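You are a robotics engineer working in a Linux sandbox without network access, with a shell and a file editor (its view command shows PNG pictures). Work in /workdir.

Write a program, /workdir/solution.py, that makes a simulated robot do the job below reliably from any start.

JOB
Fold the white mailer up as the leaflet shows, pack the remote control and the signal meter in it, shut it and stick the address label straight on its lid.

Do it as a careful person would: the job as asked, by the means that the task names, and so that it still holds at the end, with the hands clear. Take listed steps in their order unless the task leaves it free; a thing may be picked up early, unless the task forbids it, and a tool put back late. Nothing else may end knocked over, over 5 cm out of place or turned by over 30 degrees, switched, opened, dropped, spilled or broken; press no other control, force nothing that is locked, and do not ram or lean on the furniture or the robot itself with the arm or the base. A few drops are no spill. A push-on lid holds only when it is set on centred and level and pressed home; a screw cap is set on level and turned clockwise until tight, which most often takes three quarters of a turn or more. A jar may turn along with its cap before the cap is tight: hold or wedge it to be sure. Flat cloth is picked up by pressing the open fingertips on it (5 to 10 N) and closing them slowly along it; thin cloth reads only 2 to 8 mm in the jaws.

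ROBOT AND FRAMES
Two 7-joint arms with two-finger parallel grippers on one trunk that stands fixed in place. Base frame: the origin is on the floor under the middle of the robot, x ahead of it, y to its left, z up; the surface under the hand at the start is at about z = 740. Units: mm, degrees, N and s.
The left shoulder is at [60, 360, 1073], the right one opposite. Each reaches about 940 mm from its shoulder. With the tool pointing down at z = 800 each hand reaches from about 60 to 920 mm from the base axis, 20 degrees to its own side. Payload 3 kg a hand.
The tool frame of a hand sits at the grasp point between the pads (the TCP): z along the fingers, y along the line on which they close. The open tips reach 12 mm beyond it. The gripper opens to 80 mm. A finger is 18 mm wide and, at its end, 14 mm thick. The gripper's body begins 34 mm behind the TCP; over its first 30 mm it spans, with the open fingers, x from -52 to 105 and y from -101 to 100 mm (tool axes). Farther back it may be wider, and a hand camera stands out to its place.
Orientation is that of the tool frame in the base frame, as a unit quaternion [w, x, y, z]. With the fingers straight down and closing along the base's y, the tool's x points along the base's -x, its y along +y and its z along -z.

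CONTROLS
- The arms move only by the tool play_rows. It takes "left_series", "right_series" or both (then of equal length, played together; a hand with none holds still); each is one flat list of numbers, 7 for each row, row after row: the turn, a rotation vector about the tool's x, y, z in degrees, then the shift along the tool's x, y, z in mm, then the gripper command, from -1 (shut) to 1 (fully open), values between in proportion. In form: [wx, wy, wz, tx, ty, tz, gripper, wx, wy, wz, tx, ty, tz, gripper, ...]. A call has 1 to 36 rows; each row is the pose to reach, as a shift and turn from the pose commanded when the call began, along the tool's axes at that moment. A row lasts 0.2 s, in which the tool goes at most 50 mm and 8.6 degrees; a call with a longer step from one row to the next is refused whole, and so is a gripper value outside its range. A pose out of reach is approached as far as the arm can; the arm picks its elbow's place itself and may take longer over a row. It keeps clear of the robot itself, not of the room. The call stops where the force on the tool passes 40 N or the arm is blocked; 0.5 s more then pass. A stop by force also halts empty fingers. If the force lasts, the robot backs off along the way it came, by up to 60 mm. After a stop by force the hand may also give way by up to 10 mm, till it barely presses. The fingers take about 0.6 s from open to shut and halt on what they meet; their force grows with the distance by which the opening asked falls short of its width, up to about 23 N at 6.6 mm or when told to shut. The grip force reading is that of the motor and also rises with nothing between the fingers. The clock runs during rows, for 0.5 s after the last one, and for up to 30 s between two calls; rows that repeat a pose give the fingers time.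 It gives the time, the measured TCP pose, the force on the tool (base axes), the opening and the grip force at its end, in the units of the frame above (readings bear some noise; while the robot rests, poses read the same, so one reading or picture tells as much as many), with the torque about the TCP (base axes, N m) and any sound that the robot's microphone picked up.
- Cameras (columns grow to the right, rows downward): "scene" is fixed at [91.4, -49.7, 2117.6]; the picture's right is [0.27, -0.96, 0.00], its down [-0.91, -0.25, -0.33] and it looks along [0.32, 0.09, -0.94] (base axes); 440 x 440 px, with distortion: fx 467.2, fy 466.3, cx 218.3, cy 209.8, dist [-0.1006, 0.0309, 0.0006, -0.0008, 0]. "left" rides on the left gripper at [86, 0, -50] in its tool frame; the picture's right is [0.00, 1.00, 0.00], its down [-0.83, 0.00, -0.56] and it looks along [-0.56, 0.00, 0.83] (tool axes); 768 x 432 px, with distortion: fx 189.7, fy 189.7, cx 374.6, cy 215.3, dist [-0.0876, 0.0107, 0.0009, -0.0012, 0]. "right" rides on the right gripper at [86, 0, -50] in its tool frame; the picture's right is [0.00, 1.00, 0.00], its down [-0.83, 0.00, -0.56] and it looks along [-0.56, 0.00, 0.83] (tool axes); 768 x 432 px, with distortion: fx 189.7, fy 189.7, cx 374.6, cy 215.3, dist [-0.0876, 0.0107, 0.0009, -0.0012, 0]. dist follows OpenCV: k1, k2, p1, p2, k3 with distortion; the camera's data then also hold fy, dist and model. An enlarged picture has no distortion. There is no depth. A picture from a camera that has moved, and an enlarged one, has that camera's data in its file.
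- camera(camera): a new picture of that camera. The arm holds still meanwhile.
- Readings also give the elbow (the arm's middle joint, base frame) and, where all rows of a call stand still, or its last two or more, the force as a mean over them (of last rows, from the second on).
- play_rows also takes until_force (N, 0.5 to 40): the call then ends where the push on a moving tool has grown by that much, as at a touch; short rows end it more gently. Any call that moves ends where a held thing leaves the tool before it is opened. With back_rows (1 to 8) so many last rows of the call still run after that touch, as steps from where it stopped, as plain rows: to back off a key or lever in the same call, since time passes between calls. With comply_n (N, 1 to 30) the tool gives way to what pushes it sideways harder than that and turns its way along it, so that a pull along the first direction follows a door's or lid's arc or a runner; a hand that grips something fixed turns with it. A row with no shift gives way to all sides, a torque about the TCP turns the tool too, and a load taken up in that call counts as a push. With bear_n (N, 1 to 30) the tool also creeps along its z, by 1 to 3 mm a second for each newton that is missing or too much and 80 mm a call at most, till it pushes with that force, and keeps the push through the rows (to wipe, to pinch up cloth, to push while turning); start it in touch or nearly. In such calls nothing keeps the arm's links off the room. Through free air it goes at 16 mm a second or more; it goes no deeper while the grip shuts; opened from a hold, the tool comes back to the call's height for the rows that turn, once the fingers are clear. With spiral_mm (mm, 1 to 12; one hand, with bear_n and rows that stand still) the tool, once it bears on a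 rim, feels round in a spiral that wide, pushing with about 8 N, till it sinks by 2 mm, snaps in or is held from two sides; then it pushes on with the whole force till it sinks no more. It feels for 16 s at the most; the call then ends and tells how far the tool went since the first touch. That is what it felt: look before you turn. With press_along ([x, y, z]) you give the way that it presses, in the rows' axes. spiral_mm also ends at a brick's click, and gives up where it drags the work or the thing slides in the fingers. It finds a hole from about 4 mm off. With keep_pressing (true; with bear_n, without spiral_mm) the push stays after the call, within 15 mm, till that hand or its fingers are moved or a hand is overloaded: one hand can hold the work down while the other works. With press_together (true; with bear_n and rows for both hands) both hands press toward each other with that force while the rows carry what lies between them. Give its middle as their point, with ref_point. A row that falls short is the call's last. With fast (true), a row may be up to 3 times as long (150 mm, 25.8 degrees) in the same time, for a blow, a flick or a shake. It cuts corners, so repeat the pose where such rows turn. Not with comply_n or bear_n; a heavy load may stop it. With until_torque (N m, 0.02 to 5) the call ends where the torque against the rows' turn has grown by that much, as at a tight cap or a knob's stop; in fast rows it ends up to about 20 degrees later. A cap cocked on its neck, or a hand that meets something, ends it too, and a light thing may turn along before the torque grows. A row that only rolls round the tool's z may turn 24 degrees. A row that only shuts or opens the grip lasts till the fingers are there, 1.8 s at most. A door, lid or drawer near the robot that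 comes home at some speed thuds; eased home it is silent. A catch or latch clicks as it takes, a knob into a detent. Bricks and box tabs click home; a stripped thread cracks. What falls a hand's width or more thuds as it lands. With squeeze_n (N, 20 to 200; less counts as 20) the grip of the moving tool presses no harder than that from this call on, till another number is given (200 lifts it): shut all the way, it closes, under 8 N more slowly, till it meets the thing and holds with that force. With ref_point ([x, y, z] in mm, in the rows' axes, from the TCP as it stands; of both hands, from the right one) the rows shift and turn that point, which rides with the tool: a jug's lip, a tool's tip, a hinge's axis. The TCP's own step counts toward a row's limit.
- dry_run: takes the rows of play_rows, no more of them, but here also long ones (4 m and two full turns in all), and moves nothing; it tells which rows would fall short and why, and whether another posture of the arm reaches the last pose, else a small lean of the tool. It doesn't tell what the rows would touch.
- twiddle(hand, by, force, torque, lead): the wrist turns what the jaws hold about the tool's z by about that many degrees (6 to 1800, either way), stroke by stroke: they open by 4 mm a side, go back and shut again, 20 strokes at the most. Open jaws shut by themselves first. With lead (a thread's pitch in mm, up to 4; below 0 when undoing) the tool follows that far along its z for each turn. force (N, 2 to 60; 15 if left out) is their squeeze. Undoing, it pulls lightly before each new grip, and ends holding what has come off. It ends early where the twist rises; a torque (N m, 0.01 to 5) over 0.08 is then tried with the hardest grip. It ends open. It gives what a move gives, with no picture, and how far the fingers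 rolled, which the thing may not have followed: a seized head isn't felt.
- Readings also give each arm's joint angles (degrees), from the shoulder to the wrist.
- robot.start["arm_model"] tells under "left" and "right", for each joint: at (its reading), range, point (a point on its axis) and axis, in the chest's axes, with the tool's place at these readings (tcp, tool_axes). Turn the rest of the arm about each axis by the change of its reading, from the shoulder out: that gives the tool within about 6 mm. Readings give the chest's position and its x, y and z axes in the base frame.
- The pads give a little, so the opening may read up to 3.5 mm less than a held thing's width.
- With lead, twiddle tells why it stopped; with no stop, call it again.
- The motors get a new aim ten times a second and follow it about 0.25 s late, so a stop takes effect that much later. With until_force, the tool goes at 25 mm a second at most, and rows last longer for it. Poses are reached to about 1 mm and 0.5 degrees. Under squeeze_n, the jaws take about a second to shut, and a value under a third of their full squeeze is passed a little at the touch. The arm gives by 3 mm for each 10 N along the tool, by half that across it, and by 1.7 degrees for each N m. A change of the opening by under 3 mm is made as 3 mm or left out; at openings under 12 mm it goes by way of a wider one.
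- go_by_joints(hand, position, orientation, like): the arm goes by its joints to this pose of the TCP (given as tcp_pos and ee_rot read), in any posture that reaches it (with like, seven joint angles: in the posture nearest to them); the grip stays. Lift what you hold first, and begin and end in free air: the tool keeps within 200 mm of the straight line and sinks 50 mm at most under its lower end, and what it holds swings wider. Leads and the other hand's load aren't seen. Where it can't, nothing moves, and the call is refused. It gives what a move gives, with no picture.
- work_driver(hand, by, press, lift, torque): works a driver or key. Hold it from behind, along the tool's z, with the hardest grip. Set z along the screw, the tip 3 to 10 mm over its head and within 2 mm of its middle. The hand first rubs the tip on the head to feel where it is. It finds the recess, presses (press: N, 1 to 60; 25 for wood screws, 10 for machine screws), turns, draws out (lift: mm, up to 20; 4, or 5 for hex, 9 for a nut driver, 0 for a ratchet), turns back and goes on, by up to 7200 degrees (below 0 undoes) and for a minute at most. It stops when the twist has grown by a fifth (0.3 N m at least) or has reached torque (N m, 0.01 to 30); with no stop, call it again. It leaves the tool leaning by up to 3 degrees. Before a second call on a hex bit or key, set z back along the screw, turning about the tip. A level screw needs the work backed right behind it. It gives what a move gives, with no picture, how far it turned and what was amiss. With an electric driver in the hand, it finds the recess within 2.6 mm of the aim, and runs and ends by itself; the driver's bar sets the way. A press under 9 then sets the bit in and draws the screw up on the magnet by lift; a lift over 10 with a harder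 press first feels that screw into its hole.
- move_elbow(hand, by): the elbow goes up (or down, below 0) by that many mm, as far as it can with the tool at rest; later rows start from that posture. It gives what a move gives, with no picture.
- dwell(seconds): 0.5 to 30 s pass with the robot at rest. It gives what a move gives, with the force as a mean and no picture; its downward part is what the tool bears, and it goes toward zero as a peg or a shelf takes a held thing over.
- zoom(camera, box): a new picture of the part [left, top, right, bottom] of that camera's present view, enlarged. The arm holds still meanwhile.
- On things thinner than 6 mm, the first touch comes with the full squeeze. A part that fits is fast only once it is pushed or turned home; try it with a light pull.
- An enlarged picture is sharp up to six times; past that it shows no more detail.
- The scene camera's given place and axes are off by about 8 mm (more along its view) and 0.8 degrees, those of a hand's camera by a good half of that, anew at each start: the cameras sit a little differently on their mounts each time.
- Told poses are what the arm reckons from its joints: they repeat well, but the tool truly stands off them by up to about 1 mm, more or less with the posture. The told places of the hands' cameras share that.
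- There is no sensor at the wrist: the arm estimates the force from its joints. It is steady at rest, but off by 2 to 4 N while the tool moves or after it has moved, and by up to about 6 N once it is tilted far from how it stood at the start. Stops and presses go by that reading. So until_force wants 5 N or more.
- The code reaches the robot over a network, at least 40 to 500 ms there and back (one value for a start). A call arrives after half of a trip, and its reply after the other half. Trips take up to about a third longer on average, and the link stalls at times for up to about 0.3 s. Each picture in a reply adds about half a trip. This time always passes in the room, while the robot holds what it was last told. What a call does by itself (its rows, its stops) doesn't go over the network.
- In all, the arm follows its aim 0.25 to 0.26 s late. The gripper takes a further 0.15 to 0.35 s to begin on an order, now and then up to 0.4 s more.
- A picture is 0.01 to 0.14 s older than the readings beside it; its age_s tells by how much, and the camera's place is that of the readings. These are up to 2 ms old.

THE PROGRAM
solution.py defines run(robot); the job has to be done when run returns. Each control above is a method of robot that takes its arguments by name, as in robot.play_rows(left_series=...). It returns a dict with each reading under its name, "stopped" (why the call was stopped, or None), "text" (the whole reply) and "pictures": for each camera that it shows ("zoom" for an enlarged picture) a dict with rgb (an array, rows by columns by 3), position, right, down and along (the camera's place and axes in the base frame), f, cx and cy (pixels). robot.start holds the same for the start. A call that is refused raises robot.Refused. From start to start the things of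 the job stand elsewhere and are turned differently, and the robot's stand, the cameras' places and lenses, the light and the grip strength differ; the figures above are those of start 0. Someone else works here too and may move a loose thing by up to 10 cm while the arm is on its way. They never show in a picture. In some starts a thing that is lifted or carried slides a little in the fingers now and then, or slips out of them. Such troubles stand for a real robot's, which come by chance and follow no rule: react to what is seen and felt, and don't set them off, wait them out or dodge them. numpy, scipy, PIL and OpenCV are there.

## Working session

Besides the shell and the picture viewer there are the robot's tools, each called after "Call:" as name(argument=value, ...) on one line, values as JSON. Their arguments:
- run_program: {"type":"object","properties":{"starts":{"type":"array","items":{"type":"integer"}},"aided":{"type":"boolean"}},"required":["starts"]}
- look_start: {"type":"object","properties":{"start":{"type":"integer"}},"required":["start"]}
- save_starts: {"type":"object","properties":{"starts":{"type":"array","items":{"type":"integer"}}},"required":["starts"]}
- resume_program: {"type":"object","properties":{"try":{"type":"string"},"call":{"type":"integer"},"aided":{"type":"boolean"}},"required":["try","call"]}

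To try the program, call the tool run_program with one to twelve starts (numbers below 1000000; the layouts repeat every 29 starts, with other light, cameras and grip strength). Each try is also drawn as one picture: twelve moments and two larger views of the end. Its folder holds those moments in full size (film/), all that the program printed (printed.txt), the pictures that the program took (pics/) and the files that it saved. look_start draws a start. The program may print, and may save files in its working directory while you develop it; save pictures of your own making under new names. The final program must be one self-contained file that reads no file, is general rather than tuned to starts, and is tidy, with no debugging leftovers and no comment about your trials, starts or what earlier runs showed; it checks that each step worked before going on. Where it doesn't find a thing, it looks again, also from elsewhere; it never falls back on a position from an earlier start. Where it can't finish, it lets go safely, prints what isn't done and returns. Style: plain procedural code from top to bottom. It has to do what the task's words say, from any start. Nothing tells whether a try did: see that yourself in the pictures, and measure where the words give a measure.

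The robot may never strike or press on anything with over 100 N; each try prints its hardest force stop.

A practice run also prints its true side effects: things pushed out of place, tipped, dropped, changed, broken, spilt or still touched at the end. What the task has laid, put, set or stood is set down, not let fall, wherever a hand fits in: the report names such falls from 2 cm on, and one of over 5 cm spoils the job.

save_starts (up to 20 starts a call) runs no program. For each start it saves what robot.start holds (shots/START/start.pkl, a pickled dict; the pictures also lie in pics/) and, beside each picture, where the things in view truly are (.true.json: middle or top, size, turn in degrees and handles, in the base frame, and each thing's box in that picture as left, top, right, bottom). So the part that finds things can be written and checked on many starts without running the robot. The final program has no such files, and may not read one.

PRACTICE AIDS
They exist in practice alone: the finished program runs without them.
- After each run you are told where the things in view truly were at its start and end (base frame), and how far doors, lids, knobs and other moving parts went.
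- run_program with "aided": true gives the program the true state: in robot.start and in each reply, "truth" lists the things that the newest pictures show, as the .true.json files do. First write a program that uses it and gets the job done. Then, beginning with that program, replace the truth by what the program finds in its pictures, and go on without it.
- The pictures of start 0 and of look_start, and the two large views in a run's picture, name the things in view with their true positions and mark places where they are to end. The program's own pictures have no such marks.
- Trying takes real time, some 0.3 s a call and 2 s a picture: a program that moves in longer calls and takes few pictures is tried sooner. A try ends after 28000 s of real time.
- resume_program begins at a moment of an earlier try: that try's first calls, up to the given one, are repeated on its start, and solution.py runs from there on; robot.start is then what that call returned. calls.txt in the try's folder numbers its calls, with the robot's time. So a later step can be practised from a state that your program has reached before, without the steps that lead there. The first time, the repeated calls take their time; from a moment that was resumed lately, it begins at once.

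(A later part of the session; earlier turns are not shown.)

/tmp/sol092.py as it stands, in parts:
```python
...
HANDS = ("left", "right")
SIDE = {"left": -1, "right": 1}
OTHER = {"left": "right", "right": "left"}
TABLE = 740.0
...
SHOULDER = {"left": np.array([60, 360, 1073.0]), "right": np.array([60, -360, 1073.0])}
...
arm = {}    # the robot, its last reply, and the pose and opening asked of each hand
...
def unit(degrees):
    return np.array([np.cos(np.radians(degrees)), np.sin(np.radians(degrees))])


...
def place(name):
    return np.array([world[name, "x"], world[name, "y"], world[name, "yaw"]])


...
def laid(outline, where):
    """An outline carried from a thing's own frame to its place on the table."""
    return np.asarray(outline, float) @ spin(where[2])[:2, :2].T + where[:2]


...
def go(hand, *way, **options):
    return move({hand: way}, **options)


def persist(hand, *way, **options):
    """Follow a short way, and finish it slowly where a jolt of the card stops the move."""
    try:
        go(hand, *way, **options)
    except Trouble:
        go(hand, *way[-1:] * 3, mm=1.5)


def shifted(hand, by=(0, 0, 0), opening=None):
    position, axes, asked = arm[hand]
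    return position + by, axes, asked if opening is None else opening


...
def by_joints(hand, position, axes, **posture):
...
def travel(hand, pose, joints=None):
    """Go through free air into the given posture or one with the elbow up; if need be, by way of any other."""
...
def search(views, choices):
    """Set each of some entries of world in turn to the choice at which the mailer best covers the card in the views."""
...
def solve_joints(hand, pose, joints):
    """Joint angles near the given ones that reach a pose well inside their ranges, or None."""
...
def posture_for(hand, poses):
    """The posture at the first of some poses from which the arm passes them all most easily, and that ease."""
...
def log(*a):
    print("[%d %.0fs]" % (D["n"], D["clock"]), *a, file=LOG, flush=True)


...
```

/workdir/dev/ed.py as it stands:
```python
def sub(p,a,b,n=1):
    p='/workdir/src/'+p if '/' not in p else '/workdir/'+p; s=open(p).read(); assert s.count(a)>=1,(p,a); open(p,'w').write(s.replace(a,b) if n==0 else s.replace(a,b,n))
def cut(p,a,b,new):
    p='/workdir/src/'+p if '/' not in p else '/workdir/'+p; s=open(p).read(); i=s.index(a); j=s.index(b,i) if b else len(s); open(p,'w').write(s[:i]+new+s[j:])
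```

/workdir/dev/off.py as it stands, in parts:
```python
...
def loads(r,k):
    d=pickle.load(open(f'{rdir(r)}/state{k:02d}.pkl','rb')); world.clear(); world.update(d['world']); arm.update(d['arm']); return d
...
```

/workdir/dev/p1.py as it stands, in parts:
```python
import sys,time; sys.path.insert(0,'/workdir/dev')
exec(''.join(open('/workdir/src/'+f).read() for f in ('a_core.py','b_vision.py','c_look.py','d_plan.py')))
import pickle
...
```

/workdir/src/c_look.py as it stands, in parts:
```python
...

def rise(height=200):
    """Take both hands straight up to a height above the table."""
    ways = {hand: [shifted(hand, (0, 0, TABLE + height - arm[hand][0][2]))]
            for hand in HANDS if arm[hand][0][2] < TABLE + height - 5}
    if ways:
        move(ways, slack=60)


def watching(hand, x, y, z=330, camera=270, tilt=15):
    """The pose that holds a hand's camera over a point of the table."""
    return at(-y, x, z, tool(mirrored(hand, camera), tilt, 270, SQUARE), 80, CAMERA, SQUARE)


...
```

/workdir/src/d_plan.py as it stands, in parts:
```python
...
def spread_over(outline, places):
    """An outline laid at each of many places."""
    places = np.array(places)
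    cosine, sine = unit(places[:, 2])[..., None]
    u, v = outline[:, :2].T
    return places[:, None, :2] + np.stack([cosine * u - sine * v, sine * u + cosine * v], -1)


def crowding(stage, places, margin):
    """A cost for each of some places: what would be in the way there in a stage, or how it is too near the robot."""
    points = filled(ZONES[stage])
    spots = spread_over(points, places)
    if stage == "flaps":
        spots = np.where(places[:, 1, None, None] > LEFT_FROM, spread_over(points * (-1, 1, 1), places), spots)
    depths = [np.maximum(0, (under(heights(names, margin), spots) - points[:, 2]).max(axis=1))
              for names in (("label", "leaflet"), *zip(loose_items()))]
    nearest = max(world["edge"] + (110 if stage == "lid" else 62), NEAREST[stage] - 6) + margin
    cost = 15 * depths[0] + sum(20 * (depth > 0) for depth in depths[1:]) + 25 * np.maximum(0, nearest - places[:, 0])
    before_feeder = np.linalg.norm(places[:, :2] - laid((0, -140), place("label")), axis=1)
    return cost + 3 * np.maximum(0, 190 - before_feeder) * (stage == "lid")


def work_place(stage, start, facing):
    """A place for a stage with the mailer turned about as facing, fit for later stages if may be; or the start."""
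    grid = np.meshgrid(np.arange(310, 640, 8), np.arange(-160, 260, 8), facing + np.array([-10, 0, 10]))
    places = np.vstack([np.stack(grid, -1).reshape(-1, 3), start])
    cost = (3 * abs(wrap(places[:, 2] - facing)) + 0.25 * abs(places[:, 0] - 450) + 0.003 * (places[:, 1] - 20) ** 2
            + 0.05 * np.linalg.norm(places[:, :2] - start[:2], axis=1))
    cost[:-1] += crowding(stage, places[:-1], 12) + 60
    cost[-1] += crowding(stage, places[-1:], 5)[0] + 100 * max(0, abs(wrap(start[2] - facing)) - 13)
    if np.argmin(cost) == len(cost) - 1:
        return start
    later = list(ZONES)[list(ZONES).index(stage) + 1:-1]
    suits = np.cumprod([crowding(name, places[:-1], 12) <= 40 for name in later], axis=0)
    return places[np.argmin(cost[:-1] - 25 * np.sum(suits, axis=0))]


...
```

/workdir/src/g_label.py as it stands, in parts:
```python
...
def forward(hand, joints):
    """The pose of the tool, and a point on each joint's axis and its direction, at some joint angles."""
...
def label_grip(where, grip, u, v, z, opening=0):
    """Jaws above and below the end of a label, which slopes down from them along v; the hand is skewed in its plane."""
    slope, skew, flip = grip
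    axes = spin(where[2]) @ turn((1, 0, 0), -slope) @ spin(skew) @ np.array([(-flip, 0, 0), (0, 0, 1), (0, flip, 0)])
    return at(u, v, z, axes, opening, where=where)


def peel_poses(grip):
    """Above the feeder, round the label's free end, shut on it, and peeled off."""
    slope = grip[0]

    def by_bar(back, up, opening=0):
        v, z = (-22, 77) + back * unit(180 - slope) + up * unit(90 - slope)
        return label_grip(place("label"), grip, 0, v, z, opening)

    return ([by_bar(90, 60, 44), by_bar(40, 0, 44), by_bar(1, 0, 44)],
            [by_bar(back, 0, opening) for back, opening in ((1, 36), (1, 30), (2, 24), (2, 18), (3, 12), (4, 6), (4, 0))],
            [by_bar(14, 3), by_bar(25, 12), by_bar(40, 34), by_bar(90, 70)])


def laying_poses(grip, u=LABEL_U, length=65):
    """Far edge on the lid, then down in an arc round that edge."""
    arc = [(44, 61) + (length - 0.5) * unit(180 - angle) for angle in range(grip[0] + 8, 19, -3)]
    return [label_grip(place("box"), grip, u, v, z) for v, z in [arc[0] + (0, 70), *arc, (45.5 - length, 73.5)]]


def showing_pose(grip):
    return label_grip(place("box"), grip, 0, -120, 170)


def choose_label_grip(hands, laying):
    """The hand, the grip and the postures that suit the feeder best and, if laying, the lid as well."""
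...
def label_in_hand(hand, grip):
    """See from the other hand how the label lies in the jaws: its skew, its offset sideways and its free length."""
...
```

```bash
cd /workdir; dev/L 092_start25 "step 13" "END" 210 | head -42; echo; dev/L 092_start23 "step 13" "TROUBLE" 200; echo; dev/L 092_start22 "step 6" "END" 220 | cut -c1-220
```

```text
[479] #### step 13 laying the label on the lid
[480] go_b by_joints:243 | l [61.2 318.2 247.8] F[0.1 -2.3 0.6] w79.9 q[6 -3 -4 131 0 67 2] 
[481] go_b by_joints:243 | r [180.7 -277.1 187.8] F[1 0.3 -1.3] w79.6 q[10 22 0 106 3 66 8] 
[484] == relocate cpu 1.2 label moved 7.1 [614.3 -254.4 -119.3] label err uv[0.2 0.4] yaw -0.3 (age 0)
[484] == choose_label_grip cpu 1.7 ('right', (54, 0, 1))
[485] go_b by_joints:243 | l [41.9 447.5 318] F[0.9 -1 1.3] w79.9 q[-20 -9 7 127 -2 77 -13] 
[486] go_b by_joints:243 | r [143 -263.5 185.1] F[-1.5 0.1 -1] w79.6 q[5 6 9 138 -73 26 -162] 
[487] take_label:1659 | r [126.7 -254.6 109.6] F[-0.2 0.6 -0.1] w43.6 q[12 15 3 136 -89 25 -143] 
[488] take_label:1660 | r [146.6 -265.7 77.9] F[-1.9 0.5 1] w43.6 q[11 22 2 131 -94 24 -139] 
[489] persist:174 | r [145.4 -265 80.3] F[0 1.6 -0.4] w0.0 q[11 22 2 132 -94 24 -140] label@[183 -286.4 75]-120
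[490] persist:174 | r [150.8 -267.9 129.2] F[-2.7 1.1 -1.6] w0.0 q[10 15 3 134 -84 24 -151] 
[491] take_label:1663 | r [150.5 -267.4 241.4] F[-0.4 -0.9 -2] w0.0 q[9 0 6 138 -59 28 -176] 
[492] go_b by_joints:243 | r [-0 -119.9 169.7] F[3 -0.7 0.7] w0.0 q[16 -1 12 148 68 34 -30] 
[493] go_b by_joints:243 | l [0.3 33.1 267.6] F[0.6 -0.4 1] w79.9 q[33 -6 5 133 1 52 -52] 
[494] label_in_hand:1679 | l [0.7 33.5 268.1] F[0.7 -0.1 0.8] w79.9 q[33 -6 5 133 1 52 -52] 
[495] TROUBLE the label is not in the fingers achieve:1758 <lambda>:1810 lay_label:1693 wrapped:1946 label_in_hand:1686
[496] lift_off:226 | r [-0.1 -119.8 190.1] F[2.5 -0.5 -1.4] w0.0 q[16 -4 12 148 65 36 -27] 
[497] go_b by_joints:243 | l [32.4 134.2 248.1] F[-0.2 0.1 1.9] w79.9 q[23 -1 0 128 6 66 20] 
[498] go_b by_joints:243 | r [31.5 -135.3 247.6] F[1.5 -0.3 0.2] w0.0 q[15 2 13 125 7 66 24] 
[501] == look cpu 0.3 [447 21.1 0.2] share 0.86 box err uv[-0 -0.9] yaw 0.2 (age 0) front=96/89 back=90/91 lid=90/92 tuck=90/88 lw=90 lfe=90 lbe=90 lo=90 lt=90/90 li=90 rw=90/90 rfe=90/89 rbe=90/90 ro=90/90 rt=
[503] go_b by_joints:243 | l [60.8 318.5 247.6] F[-0.9 -1.2 1.1] w79.9 q[12 -3 -10 131 0 67 3] 
[504] go_b by_joints:243 | r [183.9 -276.1 188] F[1 1.9 -0.8] w79.9 q[9 23 1 105 3 67 8] 
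[507] == relocate cpu 1.2 label moved 20.1 [631.5 -263.5 -119.8] label err uv[-0.7 0.2] yaw 0.2 (age 0)
[508] go_b by_joints:243 | r [200.9 -285.7 188.3] F[0 0.6 -0.8] w79.9 q[8 25 0 101 2 69 7] 
[509] go_b by_joints:243 | l [61.1 318.1 247.6] F[-0 -1.6 0.4] w79.9 q[12 -3 -10 131 0 67 3] 
[512] == relocate cpu 1.1 label moved 0.2 [631.6 -263.7 -119.9] label err uv[-0.5 0.4] yaw 0.1 (age 0)
[512] == choose_label_grip cpu 1.7 ('right', (54, 0, 1))
[513] go_b by_joints:243 | l [41.7 448.4 318.5] F[0.7 0.3 1.2] w79.9 q[-21 -9 8 127 -2 77 -13] 
[514] go_b by_joints:243 | r [160.6 -272.7 185] F[0.9 -0.4 -1] w79.9 q[5 8 8 135 -72 26 -164] 
[515] take_label:1659 | r [144.3 -262.4 109.9] F[0.8 1.5 0] w43.9 q[10 17 4 134 -88 25 -145] 
[516] take_label:1660 | r [163.8 -274.3 77.7] F[-0.9 2.3 1] w43.9 q[9 24 2 129 -93 24 -142] 
[517] persist:174 | r [161.4 -272.1 78] F[-2.3 3.3 -7.6] w12.6 q[9 23 2 129 -93 24 -142] label@[187.1 -286.7 85]-120t11
[518] persist:174 | r [160.5 -271.9 93.4] F[0.3 0.5 -2.7] w0.4 q[9 21 3 130 -90 24 -144] STOP row 5 (right hand): the held thing left the tool; the comma label@[186.1 -286.7 89]-120t10
[519] take_label:1663 | r [160.4 -271.6 204.9] F[1.3 -0.4 -2.3] w0.4 q[7 5 6 136 -67 26 -168] label@[174.1 -279.6 179]-120t58
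[520] go_b by_joints:243 | r [0.2 -119.9 170.2] F[4.2 -1.4 -0.4] w0.4 q[25 -1 3 148 68 34 -31] label@[-0.3 -103.1 143]-0t58
[521] go_b by_joints:243 | l [0 34.2 268.1] F[-0.6 -0.5 0.6] w79.9 q[36 -6 2 134 1 52 -52] 
[522] label_in_hand:1679 | l [-0.2 34.2 267.9] F[-0.7 -0.5 0.6] w79.9 q[36 -6 2 134 1 52 -52] 
[523] == label_in_hand cpu 0.0 (np.float64(-0.1346518858326497), np.float64(-1.0349806990227064), np.float64(71.26904187000963))
[524] lay_label:1696 | l [22.2 83.7 125.6] F[-3.1 0.8 -1.3] w19.8 q[31 10 -8 143 84 42 -140] 
[525] lay_label:1698 | r [23.4 10.8 193] F[1.9 -1.1 -0.4] w0.4 q[32 8 9 133 64 28 -15] label@[23.1 27.9 166]-0t58
[526] lay_label:1699 | r [22.9 10.3 123.2] F[3 -1.1 0.5] w0.4 q[34 18 8 131 77 25 -29] label@[23.1 27.9 97]-0t57
[527] lay_label:1700 | r [23.2 -25.5 74] F[1.3 -0.3 0.5] w0.4 q[31 23 8 132 85 25 -42] remote@[-1 2.9 11]180 meter@[-2 2.9 27]-0 label@[23 3.9 71]-0t5

[532] #### step 13 laying the label on the lid
[533] go_b by_joints:243 | r [37.9 479.4 187.2] F[-2.5 -1.2 0.6] w80.1 q[16 -7 -3 146 4 56 11] 
[534] go_b by_joints:243 | l [-35.4 -120.1 247.4] F[0.7 -0.6 -0.5] w80.1 q[4 -3 -1 131 0 67 2] 
[537] == relocate cpu 1.2 label moved 3.3 [389.3 -260.9 -60.5] label err uv[-0.8 0.8] yaw 0.5 (age 0)
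[537] == choose_label_grip cpu 1.6 ('left', (54, 0, -1))
[538] go_b by_joints:243 | r [-10.5 690 317.3] F[-0.9 -2.6 1.7] w80.1 q[-21 -9 7 127 -2 76 -13] 
[539] REFUSED go_by_joints by_joints:243 it found no way there; nothing moved
[540] REFUSED go_by_joints by_joints:243 it found no way there; nothing moved
[540] TROUBLE it found no way there; nothing moved achieve:1758 <lambda>:1810 lay_label:1692 take_label:1658 travel:257 by_joints:243 call:1863 call:68 _answer:54

[312] #### step 6 folding the ears in
[313] go_b by_joints:243 | r [199.8 0.1 150.4] F[0.4 -0.2 -0.5] w80.0 q[28 7 6 138 -2 35 -67] 
[314] go_b by_joints:243 | l [-92.3 15.7 149.6] F[1.5 1.2 0.2] w80.0 q[21 -9 1 162 -22 18 53] 
[316] hold_down:1136 | r [179.7 -0.5 40.3] F[-0.9 0.1 -1.1] w64.0 q[34 24 2 136 -2 20 -64] 
[317] hold_down:1136 | r [179.6 -0.3 9.1] F[0.1 0.4 -0.9] w64.0 q[34 29 1 134 -3 17 -63] 
[318] hold_down:1136 | r [179.7 0 3.9] F[-1.3 -0 0.7] w64.0 q[34 30 1 134 -3 16 -63] 
[319] bear:221 | r [179.7 0.1 3.6] F[0.9 -9 26] w64.0 q[34 30 2 134 -3 16 -64] 
[320] bear:221 | r [179.7 0.1 3.6] F[0.7 -1.8 26] w64.0 q[34 30 2 134 -3 16 -64] 
[321] fold_ears:1264 | l [-130.1 49.1 69.8] F[0.8 -0.2 -0.4] w80.0 q[13 10 6 154 45 13 -99] 
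[322] fold_ears:1265 | l [-130.7 49.9 31.2] F[1.3 0.4 0.1] w80.0 q[9 18 11 151 55 8 -108] 
[323] pinch_card:1063 | l [-130.6 49.2 31] F[-1.4 -1.5 0.6] w2.6 q[10 18 10 151 54 8 -107] lbe=4
[324] fold_ears:1267 | l [-59.8 31.1 31.4] F[4.5 -1.5 5.3] w2.2 q[38 38 -4 112 163 -33 -63] back=90 lbe=146
[325] edge_on:197 | l [-59.8 31.1 31.4] F[5.2 -0.5 4.8] w2.2 q[38 38 -4 112 163 -33 -63] SHORT l row 1 (row 1: joint 5, 6 at its end (1 is at the shoulder); short by 3.0 mm and 2.0 degrees) 
[326] edge_on:197 | l [-59.3 31.8 31.5] F[4.5 -2.6 7.4] w2.6 q[38 38 -4 112 163 -33 -62] SHORT l row 2 (row 2: joint 5, 6 at its end (1 is at the shoulder); short by 3.0 mm and 2.0 degrees) 
[327] edge_on:197 | l [-59.3 32.3 31.8] F[6.9 -5.4 10.6] w3.2 q[38 38 -5 112 164 -33 -60] SHORT l row 2 (row 2: joint 5, 6 at its end (1 is at the shoulder); short by 4.0 mm and 3.0 degrees) 
[328] dwel fold_ears:1269 | l [-59.4 32.7 31.9] F[6.9 -5 11] w3.5 q[38 38 -5 112 164 -33 -60] | r [179.3 0.6 3.6] F[0.3 -1.6 27.6] w64.0 q[34 30 2 134 -3 16 -63] back=88
[329] fold_ears:1270 | l [-95.4 16.2 105] F[2.2 1.5 0.3] w30.4 q[13 18 22 133 144 -26 -101] back=84 lbe=87
[330] fold_ears:1264 | l [-129.6 -44.1 65.1] F[1.4 1.1 0.6] w80.0 q[-3 22 32 138 152 -25 -36] 
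[331] fold_ears:1265 | l [-129.4 -44.5 25.6] F[1.2 0.6 -0.7] w80.0 q[5 27 26 137 146 -20 -29] 
[332] pinch_card:1063 | l [-129.9 -44 26.3] F[0.7 2.1 -0.4] w2.9 q[5 27 25 138 146 -20 -29] front=89 lfe=9
[333] fold_ears:1267 | l [-65.5 -27.3 28.6] F[-10.6 4.5 5.7] w4.2 q[-3 38 43 129 127 -33 -140] front=84 lfe=138
[334] edge_on:197 | l [-64.4 -28.8 29.2] F[-11.5 4.6 5.8] w5.1 q[-2 38 43 129 128 -33 -144] front=82
[335] edge_on:197 | l [-63.7 -30.3 29.5] F[-12.3 7.3 6.8] w6.1 q[-2 38 44 129 127 -34 -146] front=80 lfe=140
[336] edge_on:197 | l [-62.2 -33.4 30.1] F[-12.3 6.7 10] w7.4 q[-1 37 42 129 128 -32 -152] front=77 lfe=142
[337] dwel fold_ears:1269 | l [-62 -33.8 30.1] F[-11.7 6 10.5] w7.7 q[-1 37 42 130 128 -33 -152] | r [179.4 0.9 3.5] F[1 -1.7 28.3] w64.0 q[34 30 2 134 -3 16 -63] 
[338] fold_ears:1270 | l [-94.5 -13.3 104] F[2.1 0.5 0.8] w29.8 q[4 21 25 128 164 -33 -125] front=86 lfe=85
[339] lift_off:226 | r [180.7 -2.7 10.9] F[-0.6 1 -2.7] w64.0 q[34 28 2 135 -3 17 -63] 
[341] lift_off:226 | l [-94.6 -13.9 109.3] F[2.1 -0.4 0.6] w29.8 q[3 20 26 129 164 -33 -125] SHORT l row 1 (row 1: joint 5, 6 at its end (1 is at the shoulder); short by 9.0 mm and 1.0 degrees) 
[341] END cpu 31.167600494
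```

```bash
cd /workdir; dev/L 092_start13 "step 7" "step 8" 150 | grep "seat_tab\|look" | sed 's/q\[[^]]*\]//'; dev/L 092_start10 "step 7" "step 8" 150 | grep "seat_tab\|look" | sed 's/q\[[^]]*\]//'
```

```text
[340] == look cpu 0.4 [564.7 135.6 269.8] share 0.84 box err uv[-0.6 0.7] yaw -0.2 (age 0) front=92 back=75/76 lid=-82/-82 tuck=70/65 lw=92/90 lfe=79/
[368] seat_tab:1315 | r [85.6 -0.2 22.8] F[-0.7 0.3 1.5] w27.6  ri=101
[369] seat_tab:1319 | r [92.7 -0.3 22] F[-0.4 0.1 0.5] w9.0  rbe=90 ro=90 ri=121
[370] seat_tab:1322 | r [95.3 -0.5 23] F[-5.4 -1 -0.4] w15.5  back=78 rt=54 box@[2.6 -1.7 2]0
[371] seat_tab:1324 | r [94.6 0.5 19.2] F[-3.1 -2.8 9.1] w15.5  
[372] seat_tab:1327 | r [95.4 0.9 19] F[-0.1 -2.8 14.9] w15.2  rt=58 ri=119
[373] seat_tab:1327 | r [95.6 1.4 18.5] F[1.2 -5 20.1] w14.9  back=80 rt=64 ri=115 box@[0.6 -0.7 2]0
[374] seat_tab:1327 | r [94.6 1.5 18.1] F[2.4 -4.4 21.6] w14.9  rt=68 ri=110
[375] seat_tab:1327 | r [94.9 1.7 18.1] F[0.6 -3.4 22.3] w15.5  
[376] seat_tab:1327 | r [94.3 1.8 17] F[3.2 -4.6 21.9] w14.9  click back=82 rt=80 ri=100
[377] seat_tab:1330 | r [94.3 -0.3 22.3] F[-0.6 1.2 0.1] w14.9  back=88
[378] seat_tab:1319 | r [92.7 -0.2 22.8] F[0.7 -0.1 0.4] w9.3  
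[379] seat_tab:1322 | r [96.1 -0.3 22.5] F[-2.1 0.9 0.8] w15.8  
[380] seat_tab:1324 | r [96.4 0.6 16.9] F[-0.1 -0.9 7.5] w15.8  ri=102
[381] seat_tab:1327 | r [96.2 1.1 16.6] F[-1.3 -3.3 13.8] w15.8  rt=81 ri=99
[382] seat_tab:1330 | r [94.5 0.2 21.8] F[0.2 -1.5 0.2] w15.5  
[383] seat_tab:1333 | r [93.1 -0.3 89.9] F[-0.4 -0.4 0.1] w40.3  
[390] == look cpu 0.6 [563.6 135.6 269.7] share 0.73 box err uv[-0.6 0.6] yaw -0.3 (age 0) front=93 back=84/88 lid=-78/-82 tuck=75/65 lw=92/90 lfe=79 
[256] seat_tab:1315 | r [86 -0.6 22.6] F[0.1 0.4 1.5] w28.5  rt=66 ri=93
[257] seat_tab:1319 | r [92.4 -0.1 22.3] F[-0.9 0.4 0.4] w9.2  ro=90 rt=68 ri=112
[258] seat_tab:1322 | r [96.2 0.1 23.3] F[-3 -0.2 0.2] w15.5  
[259] seat_tab:1324 | r [95.8 1.1 17.4] F[-3.9 0.1 4.9] w15.2  rt=74 ri=107
[260] seat_tab:1327 | r [95.5 1 16.4] F[-0.8 -0.7 11.3] w15.5  click back=88 rbe=90 rt=83 ri=98
[261] seat_tab:1330 | r [94.6 -0.2 22] F[-0.3 1.3 -1.6] w15.2  
[262] seat_tab:1333 | r [92.4 -0.4 89.5] F[1.2 1.4 -0.5] w40.3  
[269] == look cpu 0.5 [462 115.9 -87.7] share 0.95 box err uv[0.1 0] yaw 0.3 (age 0) front=93 back=88/88 lid=-77/-78 tuck=70/66 lw=94/90 lfe=87 lbe=90
```

```bash
cd /workdir; cat > /tmp/st.py <<'EOF'
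import re,glob,sys
for d in sorted(glob.glob('/workdir/runs/%s_start*'%sys.argv[1])):
    L=open(d+'/log.txt').read()
    for k in (7,8):
        m=re.search(r'step %d .*?(step %d|END cpu)'%(k,k+1),L,re.S)
        if not m: continue
        out=[]
        for l in m.group(0).split('\n'):
            if 'seat_tab' in l and 'TROUBLE' not in l:
                n=[float(x) for x in re.findall(r'-?\d+\.\d*',l.split('|')[1])[:6]]
                if n[2]<20.5: out.append('%.1f/%.0f%s'%(n[2],n[5],'*' if 'click' in l else ''))
                elif out and out[-1]!='|': out.append('|')
        t=re.findall(r' [lr]t=(\d+)(?= |$)',m.group(0),re.M)
        print(d[-7:],k,' '.join(out),t[-1:] )
EOF
python /tmp/st.py 092; for d in runs/092_start*; do echo $d $(sed -n '/step 4/,/step 6/p' $d/log.txt | grep "== look" | tail -1 | grep -o "\[ *[0-9][0-9][0-9]\.[^]]*\] share") $(sed -n '/step 5/,/step 7/p' $d/log.txt | grep "fold_ears:126[57]" | sed 's/.*| \([lr]\).*q\[\([^]]*\)\].*/\1 \2/' | awk '{printf "%s%d/%d ", $1,$6,$7}'); done; for s in 11 13 6 9 14 26; do dev/L 092_start$s "step 13" "step 14" 200 | grep "choose\|persist\|== label_in" | sed 's/q\[[^]]*\]//; s/np.float64//g' | cut -c1-110; done
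```

```text
start10 7 17.4/5 16.4/11* | ['83']
start10 8 18.5/9 18.4/16 18.4/23 18.4/26 18.5/22 18.4/25 | 18.5/11 18.5/17 18.5/28 18.5/28 18.5/28 16.1/2* ['93']
start11 7 18.9/11 18.6/18 18.2/19 17.3/21 16.7/21* | ['85']
start11 8 18.9/9 18.9/17 19.2/23 19.3/23 19.3/22 16.2/16* | ['92']
start13 7 19.2/9 19.0/15 18.5/20 18.1/22 18.1/22 17.0/22* | 16.9/8 16.6/14 | ['81']
start13 8 18.2/8 18.1/16 18.2/21 18.2/22 15.5/16* | ['92']
start14 7 17.0/6 16.0/13* | ['89']
start14 8 18.6/10 18.7/15 18.7/21 18.6/22 18.7/23 16.3/16* | ['92']
start23 7 18.9/10 18.6/16 18.3/15 17.7/20 16.9/19* 15.9/22 | ['90']
start23 8 17.7/6 17.7/17 17.8/23 17.7/25 18.0/20 18.0/27 | 17.9/10 18.0/18 18.1/24 18.0/26 15.5/18* | ['92']
start25 7 17.9/10 16.9/15 16.4/18* | ['85']
start25 8 18.2/10 18.2/18 18.2/23 18.2/26 18.1/26 18.3/25 | 18.2/10 18.2/16 18.3/26 18.2/29 18.3/28 15.7/1* ['90']
start26 7 18.0/12 17.2/16 16.2/17* | ['88']
start26 8 18.0/12 18.0/19 18.0/23 18.0/26 15.5/19* | ['92']
_start6 7 18.4/14 18.0/17 17.3/22* 16.2/24 | ['88']
_start6 8 16.8/7* 15.7/11 | ['91']
_start9 7 17.5/9 17.1/12 16.0/18* | ['85']
_start9 8 17.9/9 17.9/18 17.9/21 17.9/24 15.6/15* | ['92']
runs/092_start10 [464.5 116.3 -87.7] share r-15/16 r17/35 r27/22 r-5/26 l30/12 l51/25 l68/24 l44/17
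runs/092_start11 [460.2 181.1 -98. ] share r-19/14 r12/44 r41/30 r11/32 l23/18 l51/17 l40/11 l2/9
runs/092_start13 [442.9 167.5 269.5] share r-17/16 r15/40 r26/24 r-5/28 l44/16 l55/20 l69/20 l44/13
runs/092_start14 [443.4 17.2 -90. ] share r5/10 r39/31 r54/22 r23/19 l-9/9 l37/28 l50/17 l16/16
runs/092_start22 [433.1 111. -78.8] share r-12/18 r7/31 r10/18 r-22/25 l55/8 l163/-33 l146/-20 l127/-33
runs/092_start23 [469. 134.9 -89.6] share r-15/16 r16/38 r27/24 r-4/28 l20/13 l49/23 l62/20 l33/14
runs/092_start25 [443.6 64.4 -89.9] share r-9/11 r29/32 r40/20 r7/20 l32/11 l50/28 l70/26 l46/19
runs/092_start26 [426.7 55.1 279.9] share r-16/15 r22/27 r24/16 r-11/20 l26/3 l52/31 l74/26 l50/20
runs/092_start6 [443.7 80. -89.8] share r-12/12 r24/33 r37/20 r4/22 l36/12 l51/28 l71/26 l47/19
runs/092_start9 [444. 46.6 -90. ] share r-2/10 r34/32 r47/21 r16/20 l-5/9 l41/26 l50/16 l16/14
[475] == choose_label_grip cpu 1.6 ('right', (54, 0, 1))
[480] persist:174 | r [167.6 -228.6 86] F[3.3 -2.5 9.6] w0.3  label@[181.4 -238.8 98]-122t54
[481] persist:174 | r [169.8 -230.2 129.4] F[-0.6 -0.2 -1.1] w0.3  label@[184.5 -240.8 108]-122t54
[486] == label_in_hand cpu 0.0 ((0.2695124766594364), (1.3605500004189177), (68.52397565279468))
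[560] == choose_label_grip cpu 1.5 ('left', (54, 0, -1))
[565] persist:174 | l [93.3 445.7 83.7] F[-2.3 -1.3 6.3] w3.1  label@[57.9 455.8 81]77
[566] persist:174 | l [89.1 446.5 129.2] F[-0.8 -1.1 -1.6] w0.3  label@[62 454.9 104]77t42
[571] == label_in_hand cpu 0.0 ((0.06690789301198344), (2.8058034180891505), (69.1442884469347))
[473] == choose_label_grip cpu 1.7 ('right', (36, 0, 1))
[478] persist:174 | r [146.8 -258.2 81.6] F[-0.2 -2 5.6] w0.4  label@[167.5 -260.1 91]-94t36
[479] persist:174 | r [136.5 -257.7 128.4] F[-0.5 -0.1 -0.9] w0.4  label@[155.5 -260.1 111]-93t41
[484] == label_in_hand cpu 0.0 ((0.0578658022730648), (-0.4252302032053665), (70.01165322160561))
[521] == choose_label_grip cpu 1.8 ('right', (45, 0, 1))
[526] persist:174 | r [119.5 -359 82.9] F[1.3 0.7 6.4] w1.6  label@[138.2 -346.5 93]-55t40
[527] persist:174 | r [116.8 -361.2 129.4] F[0.8 -2.1 -1.9] w0.4  label@[131.1 -351.5 108]-55t49
[532] == label_in_hand cpu 0.0 ((-0.06156127805163657), (0.32454456266243253), (69.50452260384799))
[519] == choose_label_grip cpu 1.7 ('right', (41, -30, 1))
[524] persist:174 | r [-24.8 -442 83.1] F[9.2 -4.6 9.2] w0.4  label@[-0 -451.6 84]-112
[525] persist:174 | r [-32.3 -439.1 128.6] F[-0.5 -1 -1.6] w0.4  label@[-16 -445.5 110]-112t46
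[530] == label_in_hand cpu 0.0 ((-30.19035577611975), (0.5594327106612929), (68.03202081116952))
[496] == choose_label_grip cpu 1.7 ('right', (38, -15, 1))
[501] persist:174 | r [147.4 -297.1 81.7] F[-3.4 0.3 5.8] w0.3  label@[166.8 -297 92]-87t38
[502] persist:174 | r [139.3 -298.5 128.4] F[-1.8 0.4 -0.6] w0.3  label@[156.8 -298.1 111]-87t43
[507] == label_in_hand cpu 0.0 ((-14.565386449195817), (0.8302239367119508), (68.97784957585232))
```

```bash
cd /workdir; cat > /tmp/e.py <<'EOF'
exec(open('/workdir/dev/ed.py').read())
cut('g_label.py','def peel_poses','def laying_poses','''def peel_poses(grip):
    """Coming round the label's free end; shutting while the lower finger lifts that end in its arc; peeling it off."""
    slope = grip[0]

    def off(spot, back, up, opening=0):
        v, z = spot + back * unit(180 - slope) + (up + opening / 2) * unit(90 - slope)
        return label_grip(place("label"), grip, 0, v, z, opening)

    lifts = np.linspace(-7 / unit(slope)[0], 28 * unit(slope + 4)[1], 15)
    ends = [(-14 - np.sqrt(28 ** 2 - max(lift, 0) ** 2), 75 + lift) for lift in lifts]
    return ([off(ends[0], back, up, 56) for back, up in ((75, 55), (25, 0), (-15, 0))],
            [off(end, -15, 0, opening) for end, opening in zip(ends, np.linspace(56, 0, 15))],
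            [off((-22, 77), back, up) for back, up in ((14, 4), (25, 12), (40, 34), (90, 70))])


''')
cut('c_look.py','def rise','def watching','''def rise(height=200):
    """Take both hands straight up to a height above the table, as far as they can go."""
    for hand in (arm["busy"], OTHER[arm["busy"]]):
        if arm[hand][0][2] < TABLE + height - 5:
            go(hand, shifted(hand, (0, 0, TABLE + height - arm[hand][0][2])), slack=60)


''')
cut('d_plan.py','    before_feeder = ','def work_place','''    if stage == "ears":
        for hand in HANDS:
            hinges = spread_over(np.array([(SIDE[hand] * 92, 51)]), places)[:, 0]
            cost += 10 * np.maximum(0, 452 + margin - np.linalg.norm(hinges - SHOULDER[hand][:2], axis=1))
    if stage == "lid":
        cost += 3 * np.maximum(0, 190 - np.linalg.norm(places[:, :2] - laid((0, -140), place("label")), axis=1))
    return cost


''')
EOF
python /tmp/e.py; cat > /tmp/x.py <<'EOF'

def experiment():
    hand,other="left","right"
    _, grip, (taking, showing) = choose_label_grip([hand], True)
    near, shut, away = peel_poses(grip)
    log("taking",taking, forward(hand,taking)[2].round(), "near0", near[0][0])
    def attempt():
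        try:
            by_joints(hand,near[0][0],near[0][1],like=[float(a) for a in taking]); return True
        except arm["robot"].Refused: return False
    for x,y,z in ((420,-470,400),(400,-580,400),(330,-700,400),(200,-800,400)):
        travel(other, watching(other,x,y,z))
        ok=attempt(); log("TRY",x,y,z,ok)
        if ok: break
    else:
        return
    go(hand, *near[:2], mm=20)
    go(hand, near[2], mm=6)
    for p in shut[1:]: go(hand,p)
    persist(hand, *shut[-1:] * 4)
    for p in away[:3]: persist(hand, p, mm=4)
    go(hand, away[3], shifted(hand, away[3][0] - away[2][0] + (0, 0, 50)), mm=15)
    travel(hand, showing_pose(grip), showing)
    label_in_hand(hand, grip)
EOF
python mk.py resume=092_start23:13 call=537 exp=/tmp/x.py joints=1
```

```text
092_start23 call 537
```

Call:
resume_program(try="092_start23", call=537, aided=true)

```text
start 23: the program ran to its end; ended at 1076 s after 8 calls; force stops 0; side effects: none; picture: runs/093_start23/film.png
truly, at the start (base frame, mm): white mailer middle [449.0, 100.0, 741.0], turned 42.0 degrees; remote control middle [455.0, 452.0, 748.0], turned 10.0 degrees; white mailer inside top [447.0, 103.0, 743.0], turned 42.0 degrees; signal meter middle [573.0, 334.0, 748.0], turned 104.0 degrees; address label middle [389.0, -262.0, 815.0], turned -61.0 degrees; leaflet middle [813.0, -13.0, 873.0], turned -94.0 degrees; white mailer right lid wing middle [421.0, 291.0, 741.0], turned to 0.0 degrees (shut 90.0, open 0.0); white mailer right back ear middle [482.0, 236.0, 741.0], turned to 0.0 degrees (shut 90.0, open 0.0); white mailer right inner wall middle [591.0, 227.0, 741.0], turned to -0.0 degrees (shut 90.0, open 0.0); white mailer right wall top middle [567.0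, 206.0, 741.0], turned to -0.0 degrees (shut 90.0, open 0.0); white mailer right outer wall middle [543.0, 184.0, 741.0], turned to -0.0 degrees (shut 90.0, open 0.0); white mailer lid middle [342.0, 220.0, 741.0], turned to -0.0 degrees (shut 90.0, open 0.0); white mailer tuck flap middle [292.0, 276.0, 741.0], turned to -0.0 degrees (shut 90.0, open 0.0); white mailer back wall middle [395.0, 161.0, 741.0], turned to -0.0 degrees (shut 90.0, open 0.0); white mailer front wall middle [503.0, 40.0, 741.0], turned to 0.0 degrees (shut 90.0, open 0.0); label feeder middle [425.0, -242.0, 777.0], turned -61.0 degrees
truly, at the end (base frame, mm): white mailer middle [471.0, 218.0, 741.0], turned -180.0 degrees; remote control middle [466.0, 214.0, 751.0], turned 0.0 degrees; white mailer inside top [471.0, 214.0, 743.0], turned -180.0 degrees; signal meter middle [472.0, 215.0, 767.0], turned 0.0 degrees; address label middle [389.0, -262.0, 815.0], turned -61.0 degrees; white mailer lid middle [471.0, 218.0, 798.0], turned to 91.5 degrees (shut 90.0, open 0.0); white mailer left wall top middle [564.0, 218.0, 800.0], turned to 92.1 degrees (shut 90.0, open 0.0); white mailer front wall middle [471.0, 270.0, 771.0], turned to 89.3 degrees (shut 90.0, open 0.0); white mailer tuck flap middle [471.0, 267.0, 770.0], turned to 88.1 degrees (shut 90.0, open 0.0); white mailer left front ear middle [564.0, 248.0, 770.0], turned to 89.4 degrees (shut 90.0, open 0.0); white mailer left lid wing middle [556.0, 217.0, 777.0], turned to 90.0 degrees (shut 90.0, open 0.0); white mailer left inner wall middle [560.0, 218.0, 772.0], turned to 87.2 degrees (shut 90.0, open 0.0); white mailer left outer wall middle [567.0, 218.0, 771.0], turned to 89.5 degrees (shut 90.0, open 0.0);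 white mailer right wall top middle [378.0, 218.0, 801.0], turned to 88.6 degrees (shut 90.0, open 0.0); white mailer left back ear middle [564.0, 190.0, 769.0], turned to 89.5 degrees (shut 90.0, open 0.0); white mailer right front ear middle [378.0, 247.0, 770.0], turned to 89.4 degrees (shut 90.0, open 0.0)
truly, parts that move: white mailer right lid wing turns from 90 (shut) to 0 (open) degrees: 0 at the start, 0 to 152.3 on the way, 89.9 at the end; white mailer right back ear turns from 90 (shut) to 0 (open) degrees: 0 at the start, -32.6 to 147.9 on the way, 89.5 at the end; white mailer right inner wall turns from 90 (shut) to 0 (open) degrees: -0 at the start, -0 to 120.9 on the way, 90.7 at the end; white mailer right wall top turns from 90 (shut) to 0 (open) degrees: -0 at the start, -0.4 to 89.6 on the way, 88.6 at the end; white mailer right outer wall turns from 90 (shut) to 0 (open) degrees: -0 at the start, -0 to 90.5 on the way, 89.5 at the end; white mailer lid turns from 90 (shut) to 0 (open) degrees: -0 at the start, -140 to 91.5 on the way, 91.5 at the end; white mailer tuck flap turns from 90 (shut) to 0 (open) degrees: -0 at the start, -0 to 114.5 on the way, 88.1 at the end; white mailer back wall turns from 90 (shut) to 0 (open) degrees: -0 at the start, -0 to 148 on the way, 91.2 at the end
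step 0 calls 545 t 1075.9
```

```bash
cd /workdir; dev/L 093_start23 . END 190
```

```text
[537] == choose_label_grip cpu 1.6 ('left', (45, 0, -1))
[537] taking [86.1 46.1 -14.3 77.1 -34.5 74 -150.9] [[60 360 1073]
 [60 360 1073]
 [75 133 1292]
 [99 79 1235]
 [211 -273 1102]
 [211 -273 1102]
 [289 -318 996]] near0 [350.3 -282.9 925.3]
[538] go_b by_joints:243 | r [-11 689.5 318.2] F[-1.1 -2.8 1] w80.1 q[-20 -9 7 127 -2 77 -13] front=89 lid=92 tuck=88 lw=90 lfe=89 lbe=90 lo=90 lt=92 li=87 rfe=89 rt=89 box@[1 1.3 1]-0 remot
[539] REFUSED go_by_joints by_joints:243 it found no way there; nothing moved
[539] TRY 420 -470 400 False
[540] go_b by_joints:243 | r [9.9 799.3 317.7] F[-0.4 -2.3 -0.3] w80.1 q[-35 -6 9 124 -6 76 -24] 
[541] REFUSED go_by_joints by_joints:243 it found no way there; nothing moved
[541] TRY 400 -580 400 False
[542] go_b by_joints:243 | r [80.8 918.2 317.8] F[-1.6 -1.8 0.1] w80.1 q[-53 -5 12 123 -9 73 -38] 
[543] REFUSED go_by_joints by_joints:243 it found no way there; nothing moved
[543] TRY 330 -700 400 False
[544] go_b by_joints:243 | r [211.5 1018 317.7] F[-2.3 -1 -0.8] w80.1 q[-70 -6 10 125 -12 69 -55] 
[545] REFUSED go_by_joints by_joints:243 it found no way there; nothing moved
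[545] TRY 200 -800 400 False
[545] END cpu 2.79941718
```

```bash
cd /workdir; cat > /tmp/g.py <<'EOF'
exec(open('/workdir/dev/off.py').read())
import types
for run in ('092_start23','092_start13','087_start15','092_start14'):
    d=loads(run,13); arm['robot']=types.SimpleNamespace(start=d['start'])
    print(run,place('label'))
    for hand in HANDS:
        for slope, skew in ((36, 0), (38, -15), (38, 15), (41, -30), (41, 30), (45, 0), (45, -45), (45, 45), (54, 0),(54,-25),(54,25),(54,-45),(54,45)):
            for flip in (1,-1):
                near,_,away=peel_poses((slope,skew,flip))
                e,q=posture_for(hand,near+away[2:])
                if e>5:
                    q2=solve_joints(hand,near[2],solve_joints(hand,near[1],q))
                    print(' ',hand,slope,skew,flip,round(e),'elbow',forward(hand,q)[2][3].round(),forward(hand,q2)[2][3].round(),'wrist',forward(hand,q)[2][5].round(),q.round())
EOF
python /tmp/g.py | sed 's/\. / /g; s/  */ /g' | head -70; grep -h "go_b" runs/092_start13/log.txt | sed -n '/\[56[0-9] /p' | cut -c1-140
```

```text
092_start23 [ 392 -260 -60.]
 left 36 0 1 6 elbow [ 122 70 1209.] [ 143 60 1173.] wrist [ 183 -299 1088.] [ 77 51 5 69 -53 88 36.]
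 left 36 0 -1 8 elbow [ 146 74 1204.] [ 168 67 1168.] wrist [ 186 -300 1091.] [ 68 52 18 69 -62 93 -141.]
 left 38 -15 1 10 elbow [ 128 104 1263.] [ 148 83 1221.] wrist [ 190 -242 1087.] [ 73 40 6 89 -64 70 45.]
 left 38 -15 -1 11 elbow [ 150 108 1260.] [ 171 89 1218.] wrist [ 192 -243 1089.] [ 65 41 17 89 -70 74 -133.]
 left 41 -30 1 10 elbow [ 75 116 1290.] [ 85 79 1237.] wrist [ 210 -186 1078.] [ 94 35 -24 103 -65 42 53.]
 left 41 -30 -1 10 elbow [ 75 116 1289.] [ 85 79 1237.] wrist [ 210 -186 1078.] [ 94 35 -24 103 -65 42 -127.]
 left 45 0 1 17 elbow [ 101 79 1233.] [ 115 60 1191.] wrist [ 214 -274 1102.] [ 86 46 -14 77 -34 74 29.]
 left 45 0 -1 17 elbow [ 101 78 1233.] [ 115 60 1190.] wrist [ 214 -274 1102.] [ 86 46 -14 77 -34 74 -151.]
 left 45 -45 1 5 elbow [ 60 120 1294.] [ 63 74 1231.] wrist [ 242 -153 1078.] [102 35 -37 109 -89 24 78.]
 left 45 -45 -1 5 elbow [ 60 120 1294.] [ 63 74 1231.] wrist [ 242 -153 1078.] [ 102 35 -37 109 -89 24 -102.]
 left 54 0 1 19 elbow [ 115 92 1251.] [ 125 68 1204.] wrist [ 250 -250 1112.] [ 83 43 -14 81 -28 67 25.]
 left 54 0 -1 19 elbow [ 115 92 1251.] [ 125 68 1204.] wrist [ 250 -250 1112.] [ 83 43 -14 81 -28 67 -155.]
 left 54 -25 1 15 elbow [ 143 142 1302.] [ 157 103 1250.] wrist [ 261 -168 1093.] [ 69 31 0 103 -64 41 49.]
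 left 54 -25 -1 15 elbow [ 143 142 1302.] [ 157 103 1250.] wrist [ 261 -169 1093.] [ 69 31 0 103 -64 42 -131.]
 left 54 -45 1 6 elbow [ 61 115 1289.] [ 59 68 1218.] wrist [ 281 -138 1084.] [103 37 -44 109 -89 11 84.]
 left 54 -45 -1 6 elbow [ 61 115 1289.] [ 59 68 1218.] wrist [ 281 -139 1084.] [103 37 -44 109 -89 11 -96.]
 right 41 30 -1 10 elbow [ 77 -622 1266.] [ 139 -662 1170.] wrist [ 339 -503 999.] [ 76 -48 -109 155 -155 -23 -13.]
 right 54 25 1 9 elbow [ 123 -560 1324.] [ 182 -614 1238.] wrist [ 388 -460 1051.] [ 85 -35 -102 151 -155 -22 -172.]
 right 54 25 -1 9 elbow [ 123 -560 1324.] [ 182 -614 1238.] wrist [ 388 -460 1051.] [ 85 -35 -102 151 -155 -22 8.]
 right 54 -45 1 6 elbow [ -69 -118 1251.] [ -62 -66 1147.] wrist [ 233 -103 1000.] [-45 -51 107 155 155 -15 -12.]
 right 54 45 1 6 elbow [ 76 -365 1399.] [ 208 -376 1364.] wrist [ 327 -406 1100.] [ -7 -12 -2 163 64 63 -14.]
092_start13 [ 380 -200 -105.]
 left 36 0 1 13 elbow [ 88 188 1349.] [ 104 119 1289.] wrist [ 207 -86 1094.] [ 90 18 -19 126 -87 38 42.]
 left 36 0 -1 13 elbow [ 88 188 1349.] [ 104 119 1289.] wrist [ 207 -86 1094.] [ 90 18 -19 126 -87 38 -138.]
 left 38 -15 1 13 elbow [ 71 183 1347.] [ 83 109 1281.] wrist [ 249 -70 1105.] [ 104 20 -41 126 -113 17 65.]
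 left 38 -15 -1 13 elbow [ 96 196 1353.] [ 113 124 1292.] wrist [ 250 -65 1103.] [ 90 17 -25 126 -113 22 -118.]
 left 38 15 1 8 elbow [ 119 174 1335.] [ 148 121 1278.] wrist [ 186 -130 1095.] [ 70 22 7 118 -73 59 30.]
 left 38 15 -1 8 elbow [ 119 174 1335.] [ 148 121 1278.] wrist [ 186 -130 1095.] [ 70 22 7 118 -73 59 -150.]
 left 41 -30 1 11 elbow [ 139 211 1353.] [ 259 210 1284.] wrist [ 282 -63 1109.] [ 62 16 1 124 -151 17 91.]
 left 41 -30 -1 11 elbow [ 139 211 1353.] [ 259 209 1284.] wrist [ 282 -63 1109.] [ 62 16 1 124 -151 17 -89.]
 left 45 0 1 17 elbow [ 99 187 1347.] [ 111 120 1288.] wrist [ 243 -82 1100.] [ 87 19 -21 124 -74 30 27.]
 left 45 0 -1 17 elbow [ 104 189 1348.] [ 120 123 1290.] wrist [ 244 -83 1101.] [ 83 18 -17 124 -75 31 -152.]
 left 45 45 1 5 elbow [ 125 100 1260.] [ 142 69 1196.] wrist [ 186 -245 1083.] [ 74 40 5 89 -53 92 13.]
 left 45 45 -1 5 elbow [ 125 100 1260.] [ 142 69 1196.] wrist [ 186 -245 1083.] [ 74 40 5 89 -53 92 -167.]
 left 54 0 1 19 elbow [ 121 187 1343.] [ 135 126 1289.] wrist [ 272 -81 1099.] [ 76 20 -13 121 -58 27 10.]
 left 54 0 -1 19 elbow [ 121 187 1343.] [ 135 126 1289.] wrist [ 272 -82 1099.] [ 76 20 -13 121 -58 27 -170.]
 left 54 25 1 15 elbow [ 20 115 1285.] [ 26 73 1226.] wrist [ 211 -169 1093.] [114 39 -48 107 -20 51 -11.]
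 left 54 25 -1 15 elbow [ 149 153 1309.] [ 168 113 1257.] wrist [ 234 -175 1110.] [ 63 29 11 104 -54 66 -173.]
 left 54 -45 1 6 elbow [ 147 200 1344.] [ 130 126 1290.] wrist [ 289 -76 1103.] [ 61 19 2 121 145 17 -200.]
 left 54 -45 -1 6 elbow [ 129 191 1344.] [ 150 136 1292.] wrist [ 281 -76 1100.] [ 72 19 -10 122 143 19 -15.]
 left 54 45 1 6 elbow [ 39 74 1230.] [ 50 48 1170.] wrist [ 201 -249 1077.] [105 50 -39 86 -20 79 -11.]
 left 54 45 -1 6 elbow [ 127 94 1251.] [ 138 66 1193.] wrist [ 216 -252 1090.] [ 76 42 -1 84 -45 89 -178.]
 right 41 -30 1 10 elbow [ 79 -328 1397.] [ 153 -240 1362.] wrist [ 219 -107 1105.] [ 57 -8 1 158 -56 69 -143.]
 right 41 -30 -1 10 elbow [ 79 -328 1397.] [ 153 -240 1362.] wrist [ 219 -107 1105.] [ 57 -8 1 158 -56 69 37.]
 right 45 -45 1 5 elbow [ 114 -284 1386.] [ 190 -225 1340.] wrist [ 259 -63 1096.] [ 44 2 12 148 -46 80 -150.]
 right 45 -45 -1 5 elbow [ 114 -284 1386.] [ 190 -225 1340.] wrist [ 259 -63 1096.] [ 44 2 12 148 -46 80 30.]
 right 54 -25 1 15 elbow [ 71 -350 1399.] [ 156 -268 1371.] wrist [ 258 -148 1119.] [ 48 -12 -1 160 -54 57 -159.]
 right 54 -25 -1 15 elbow [ 71 -350 1399.] [ 156 -268 1371.] wrist [ 258 -148 1119.] [ 48 -12 -1 160 -54 57 21.]
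 right 54 -45 1 6 elbow [ 120 -289 1386.] [ 195 -234 1342.] wrist [ 289 -76 1103.] [ 40 2 11 146 -43 77 -160.]
 right 54 -45 -1 6 elbow [ 120 -289 1386.] [ 195 -234 1342.] wrist [ 289 -76 1103.] [ 40 2 11 146 -43 77 20.]
087_start15 [ 440 -396 -110.]
 left 36 0 1 13 elbow [ 78 70 1222.] [ 111 44 1138.] wrist [ 260 -237 1056.] [ 96 50 -34 85 -47 26 8.]
 left 36 0 -1 13 elbow [ 116 81 1234.] [ 143 54 1149.] wrist [ 264 -241 1065.] [ 84 46 -17 83 -63 33 -165.]
 left 38 -15 1 13 elbow [ 187 113 1245.] [ 209 83 1162.] wrist [ 320 -211 1066.] [ 61 44 6 86 -92 24 27.]
 left 38 -15 -1 13 elbow [ 187 113 1245.] [ 209 83 1162.] wrist [ 320 -210 1066.] [ 61 44 6 86 -92 24 -153.]
 left 38 15 1 5 elbow [ 118 63 1195.] [ 143 45 1100.] wrist [ 233 -290 1067.] [ 82 54 -11 68 -54 56 4.]
 left 38 15 -1 5 elbow [ 118 63 1195.] [ 143 45 1100.] wrist [ 233 -290 1067.] [ 82 54 -11 68 -54 56 -176.]
 left 41 -30 1 10 elbow [ 174 84 1204.] [ 182 62 1128.] wrist [ 223 -257 1014.] [ 63 52 18 81 66 -24 -134.]
 left 41 -30 -1 10 elbow [ 175 84 1204.] [ 182 62 1128.] wrist [ 223 -257 1014.] [ 63 52 18 81 66 -24 46.]
 left 45 0 1 17 elbow [ 173 94 1224.] [ 188 69 1147.] wrist [ 294 -249 1075.] [ 65 48 5 77 -64 40 3.]
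 left 45 0 -1 17 elbow [ 142 83 1225.] [ 160 58 1147.] wrist [ 289 -247 1070.] [ 77 48 -11 78 -50 34 -181.]
 left 45 -45 1 5 elbow [ 141 83 1227.] [ 158 58 1148.] wrist [ 291 -243 1068.] [ 77 48 -12 79 127 11 -178.]
 left 45 -45 -1 5 elbow [ 141 83 1227.] [ 158 58 1148.] wrist [ 291 -243 1068.] [ 77 48 -12 79 127 12 2.]
 left 54 0 1 15 elbow [ 165 81 1206.] [ 175 62 1138.] wrist [ 312 -259 1076.] [ 70 51 -4 70 -38 39 -16.]
 left 54 0 -1 15 elbow [ 165 81 1206.] [ 175 62 1139.] wrist [ 312 -259 1076.] [ 70 51 -4 70 -38 39 -196.]
 left 54 -25 1 6 elbow [ 239 127 1215.] [ 243 99 1143.] wrist [ 381 -192 1035.] [ 47 50 18 81 -60 12 -9.]
 left 54 -25 -1 6 elbow [ 240 127 1215.] [ 243 99 1143.] wrist [ 381 -192 1035.] [ 47 50 18 81 -60 12 -189.]
 left 54 -45 1 6 elbow [ 252 128 1200.] [ 276 117 1109.] wrist [ 303 -221 1027.] [ 40 55 39 84 49 -9 -127.]
 left 54 -45 -1 6 elbow [ 252 128 1199.] [ 276 117 1109.] wrist [ 303 -221 1027.] [40 55 39 84 49 -9 53.]
[561 1215s] go_b by_joints:243 | r [-39.6 722.  318. ] F[-0.7  0.9 -0.4] w80.0 q[-21  -9   8 127  -2  77 -13]   
[562 1220s] go_b by_joints:243 | l [ 97.3 445.  185.2] F[-0.5 -1.   0. ] w80.0 q[  64   17    0  122  -62   31 -168]   
[568 1238s] go_b by_joints:243 | l [   0.2 -120.2  169.7] F[0.8 0.6 0.3] w0.3 q[-10  -4  -5 149  44  55 -48]   label@[  3.  -98.8 136. ]1t58
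[569 1242s] go_b by_joints:243 | r [ -0.2  33.5 267.8] F[-0.7  0.2  1.8] w80.0 q[ 55  30   1  84  -1  66 -33]   
```

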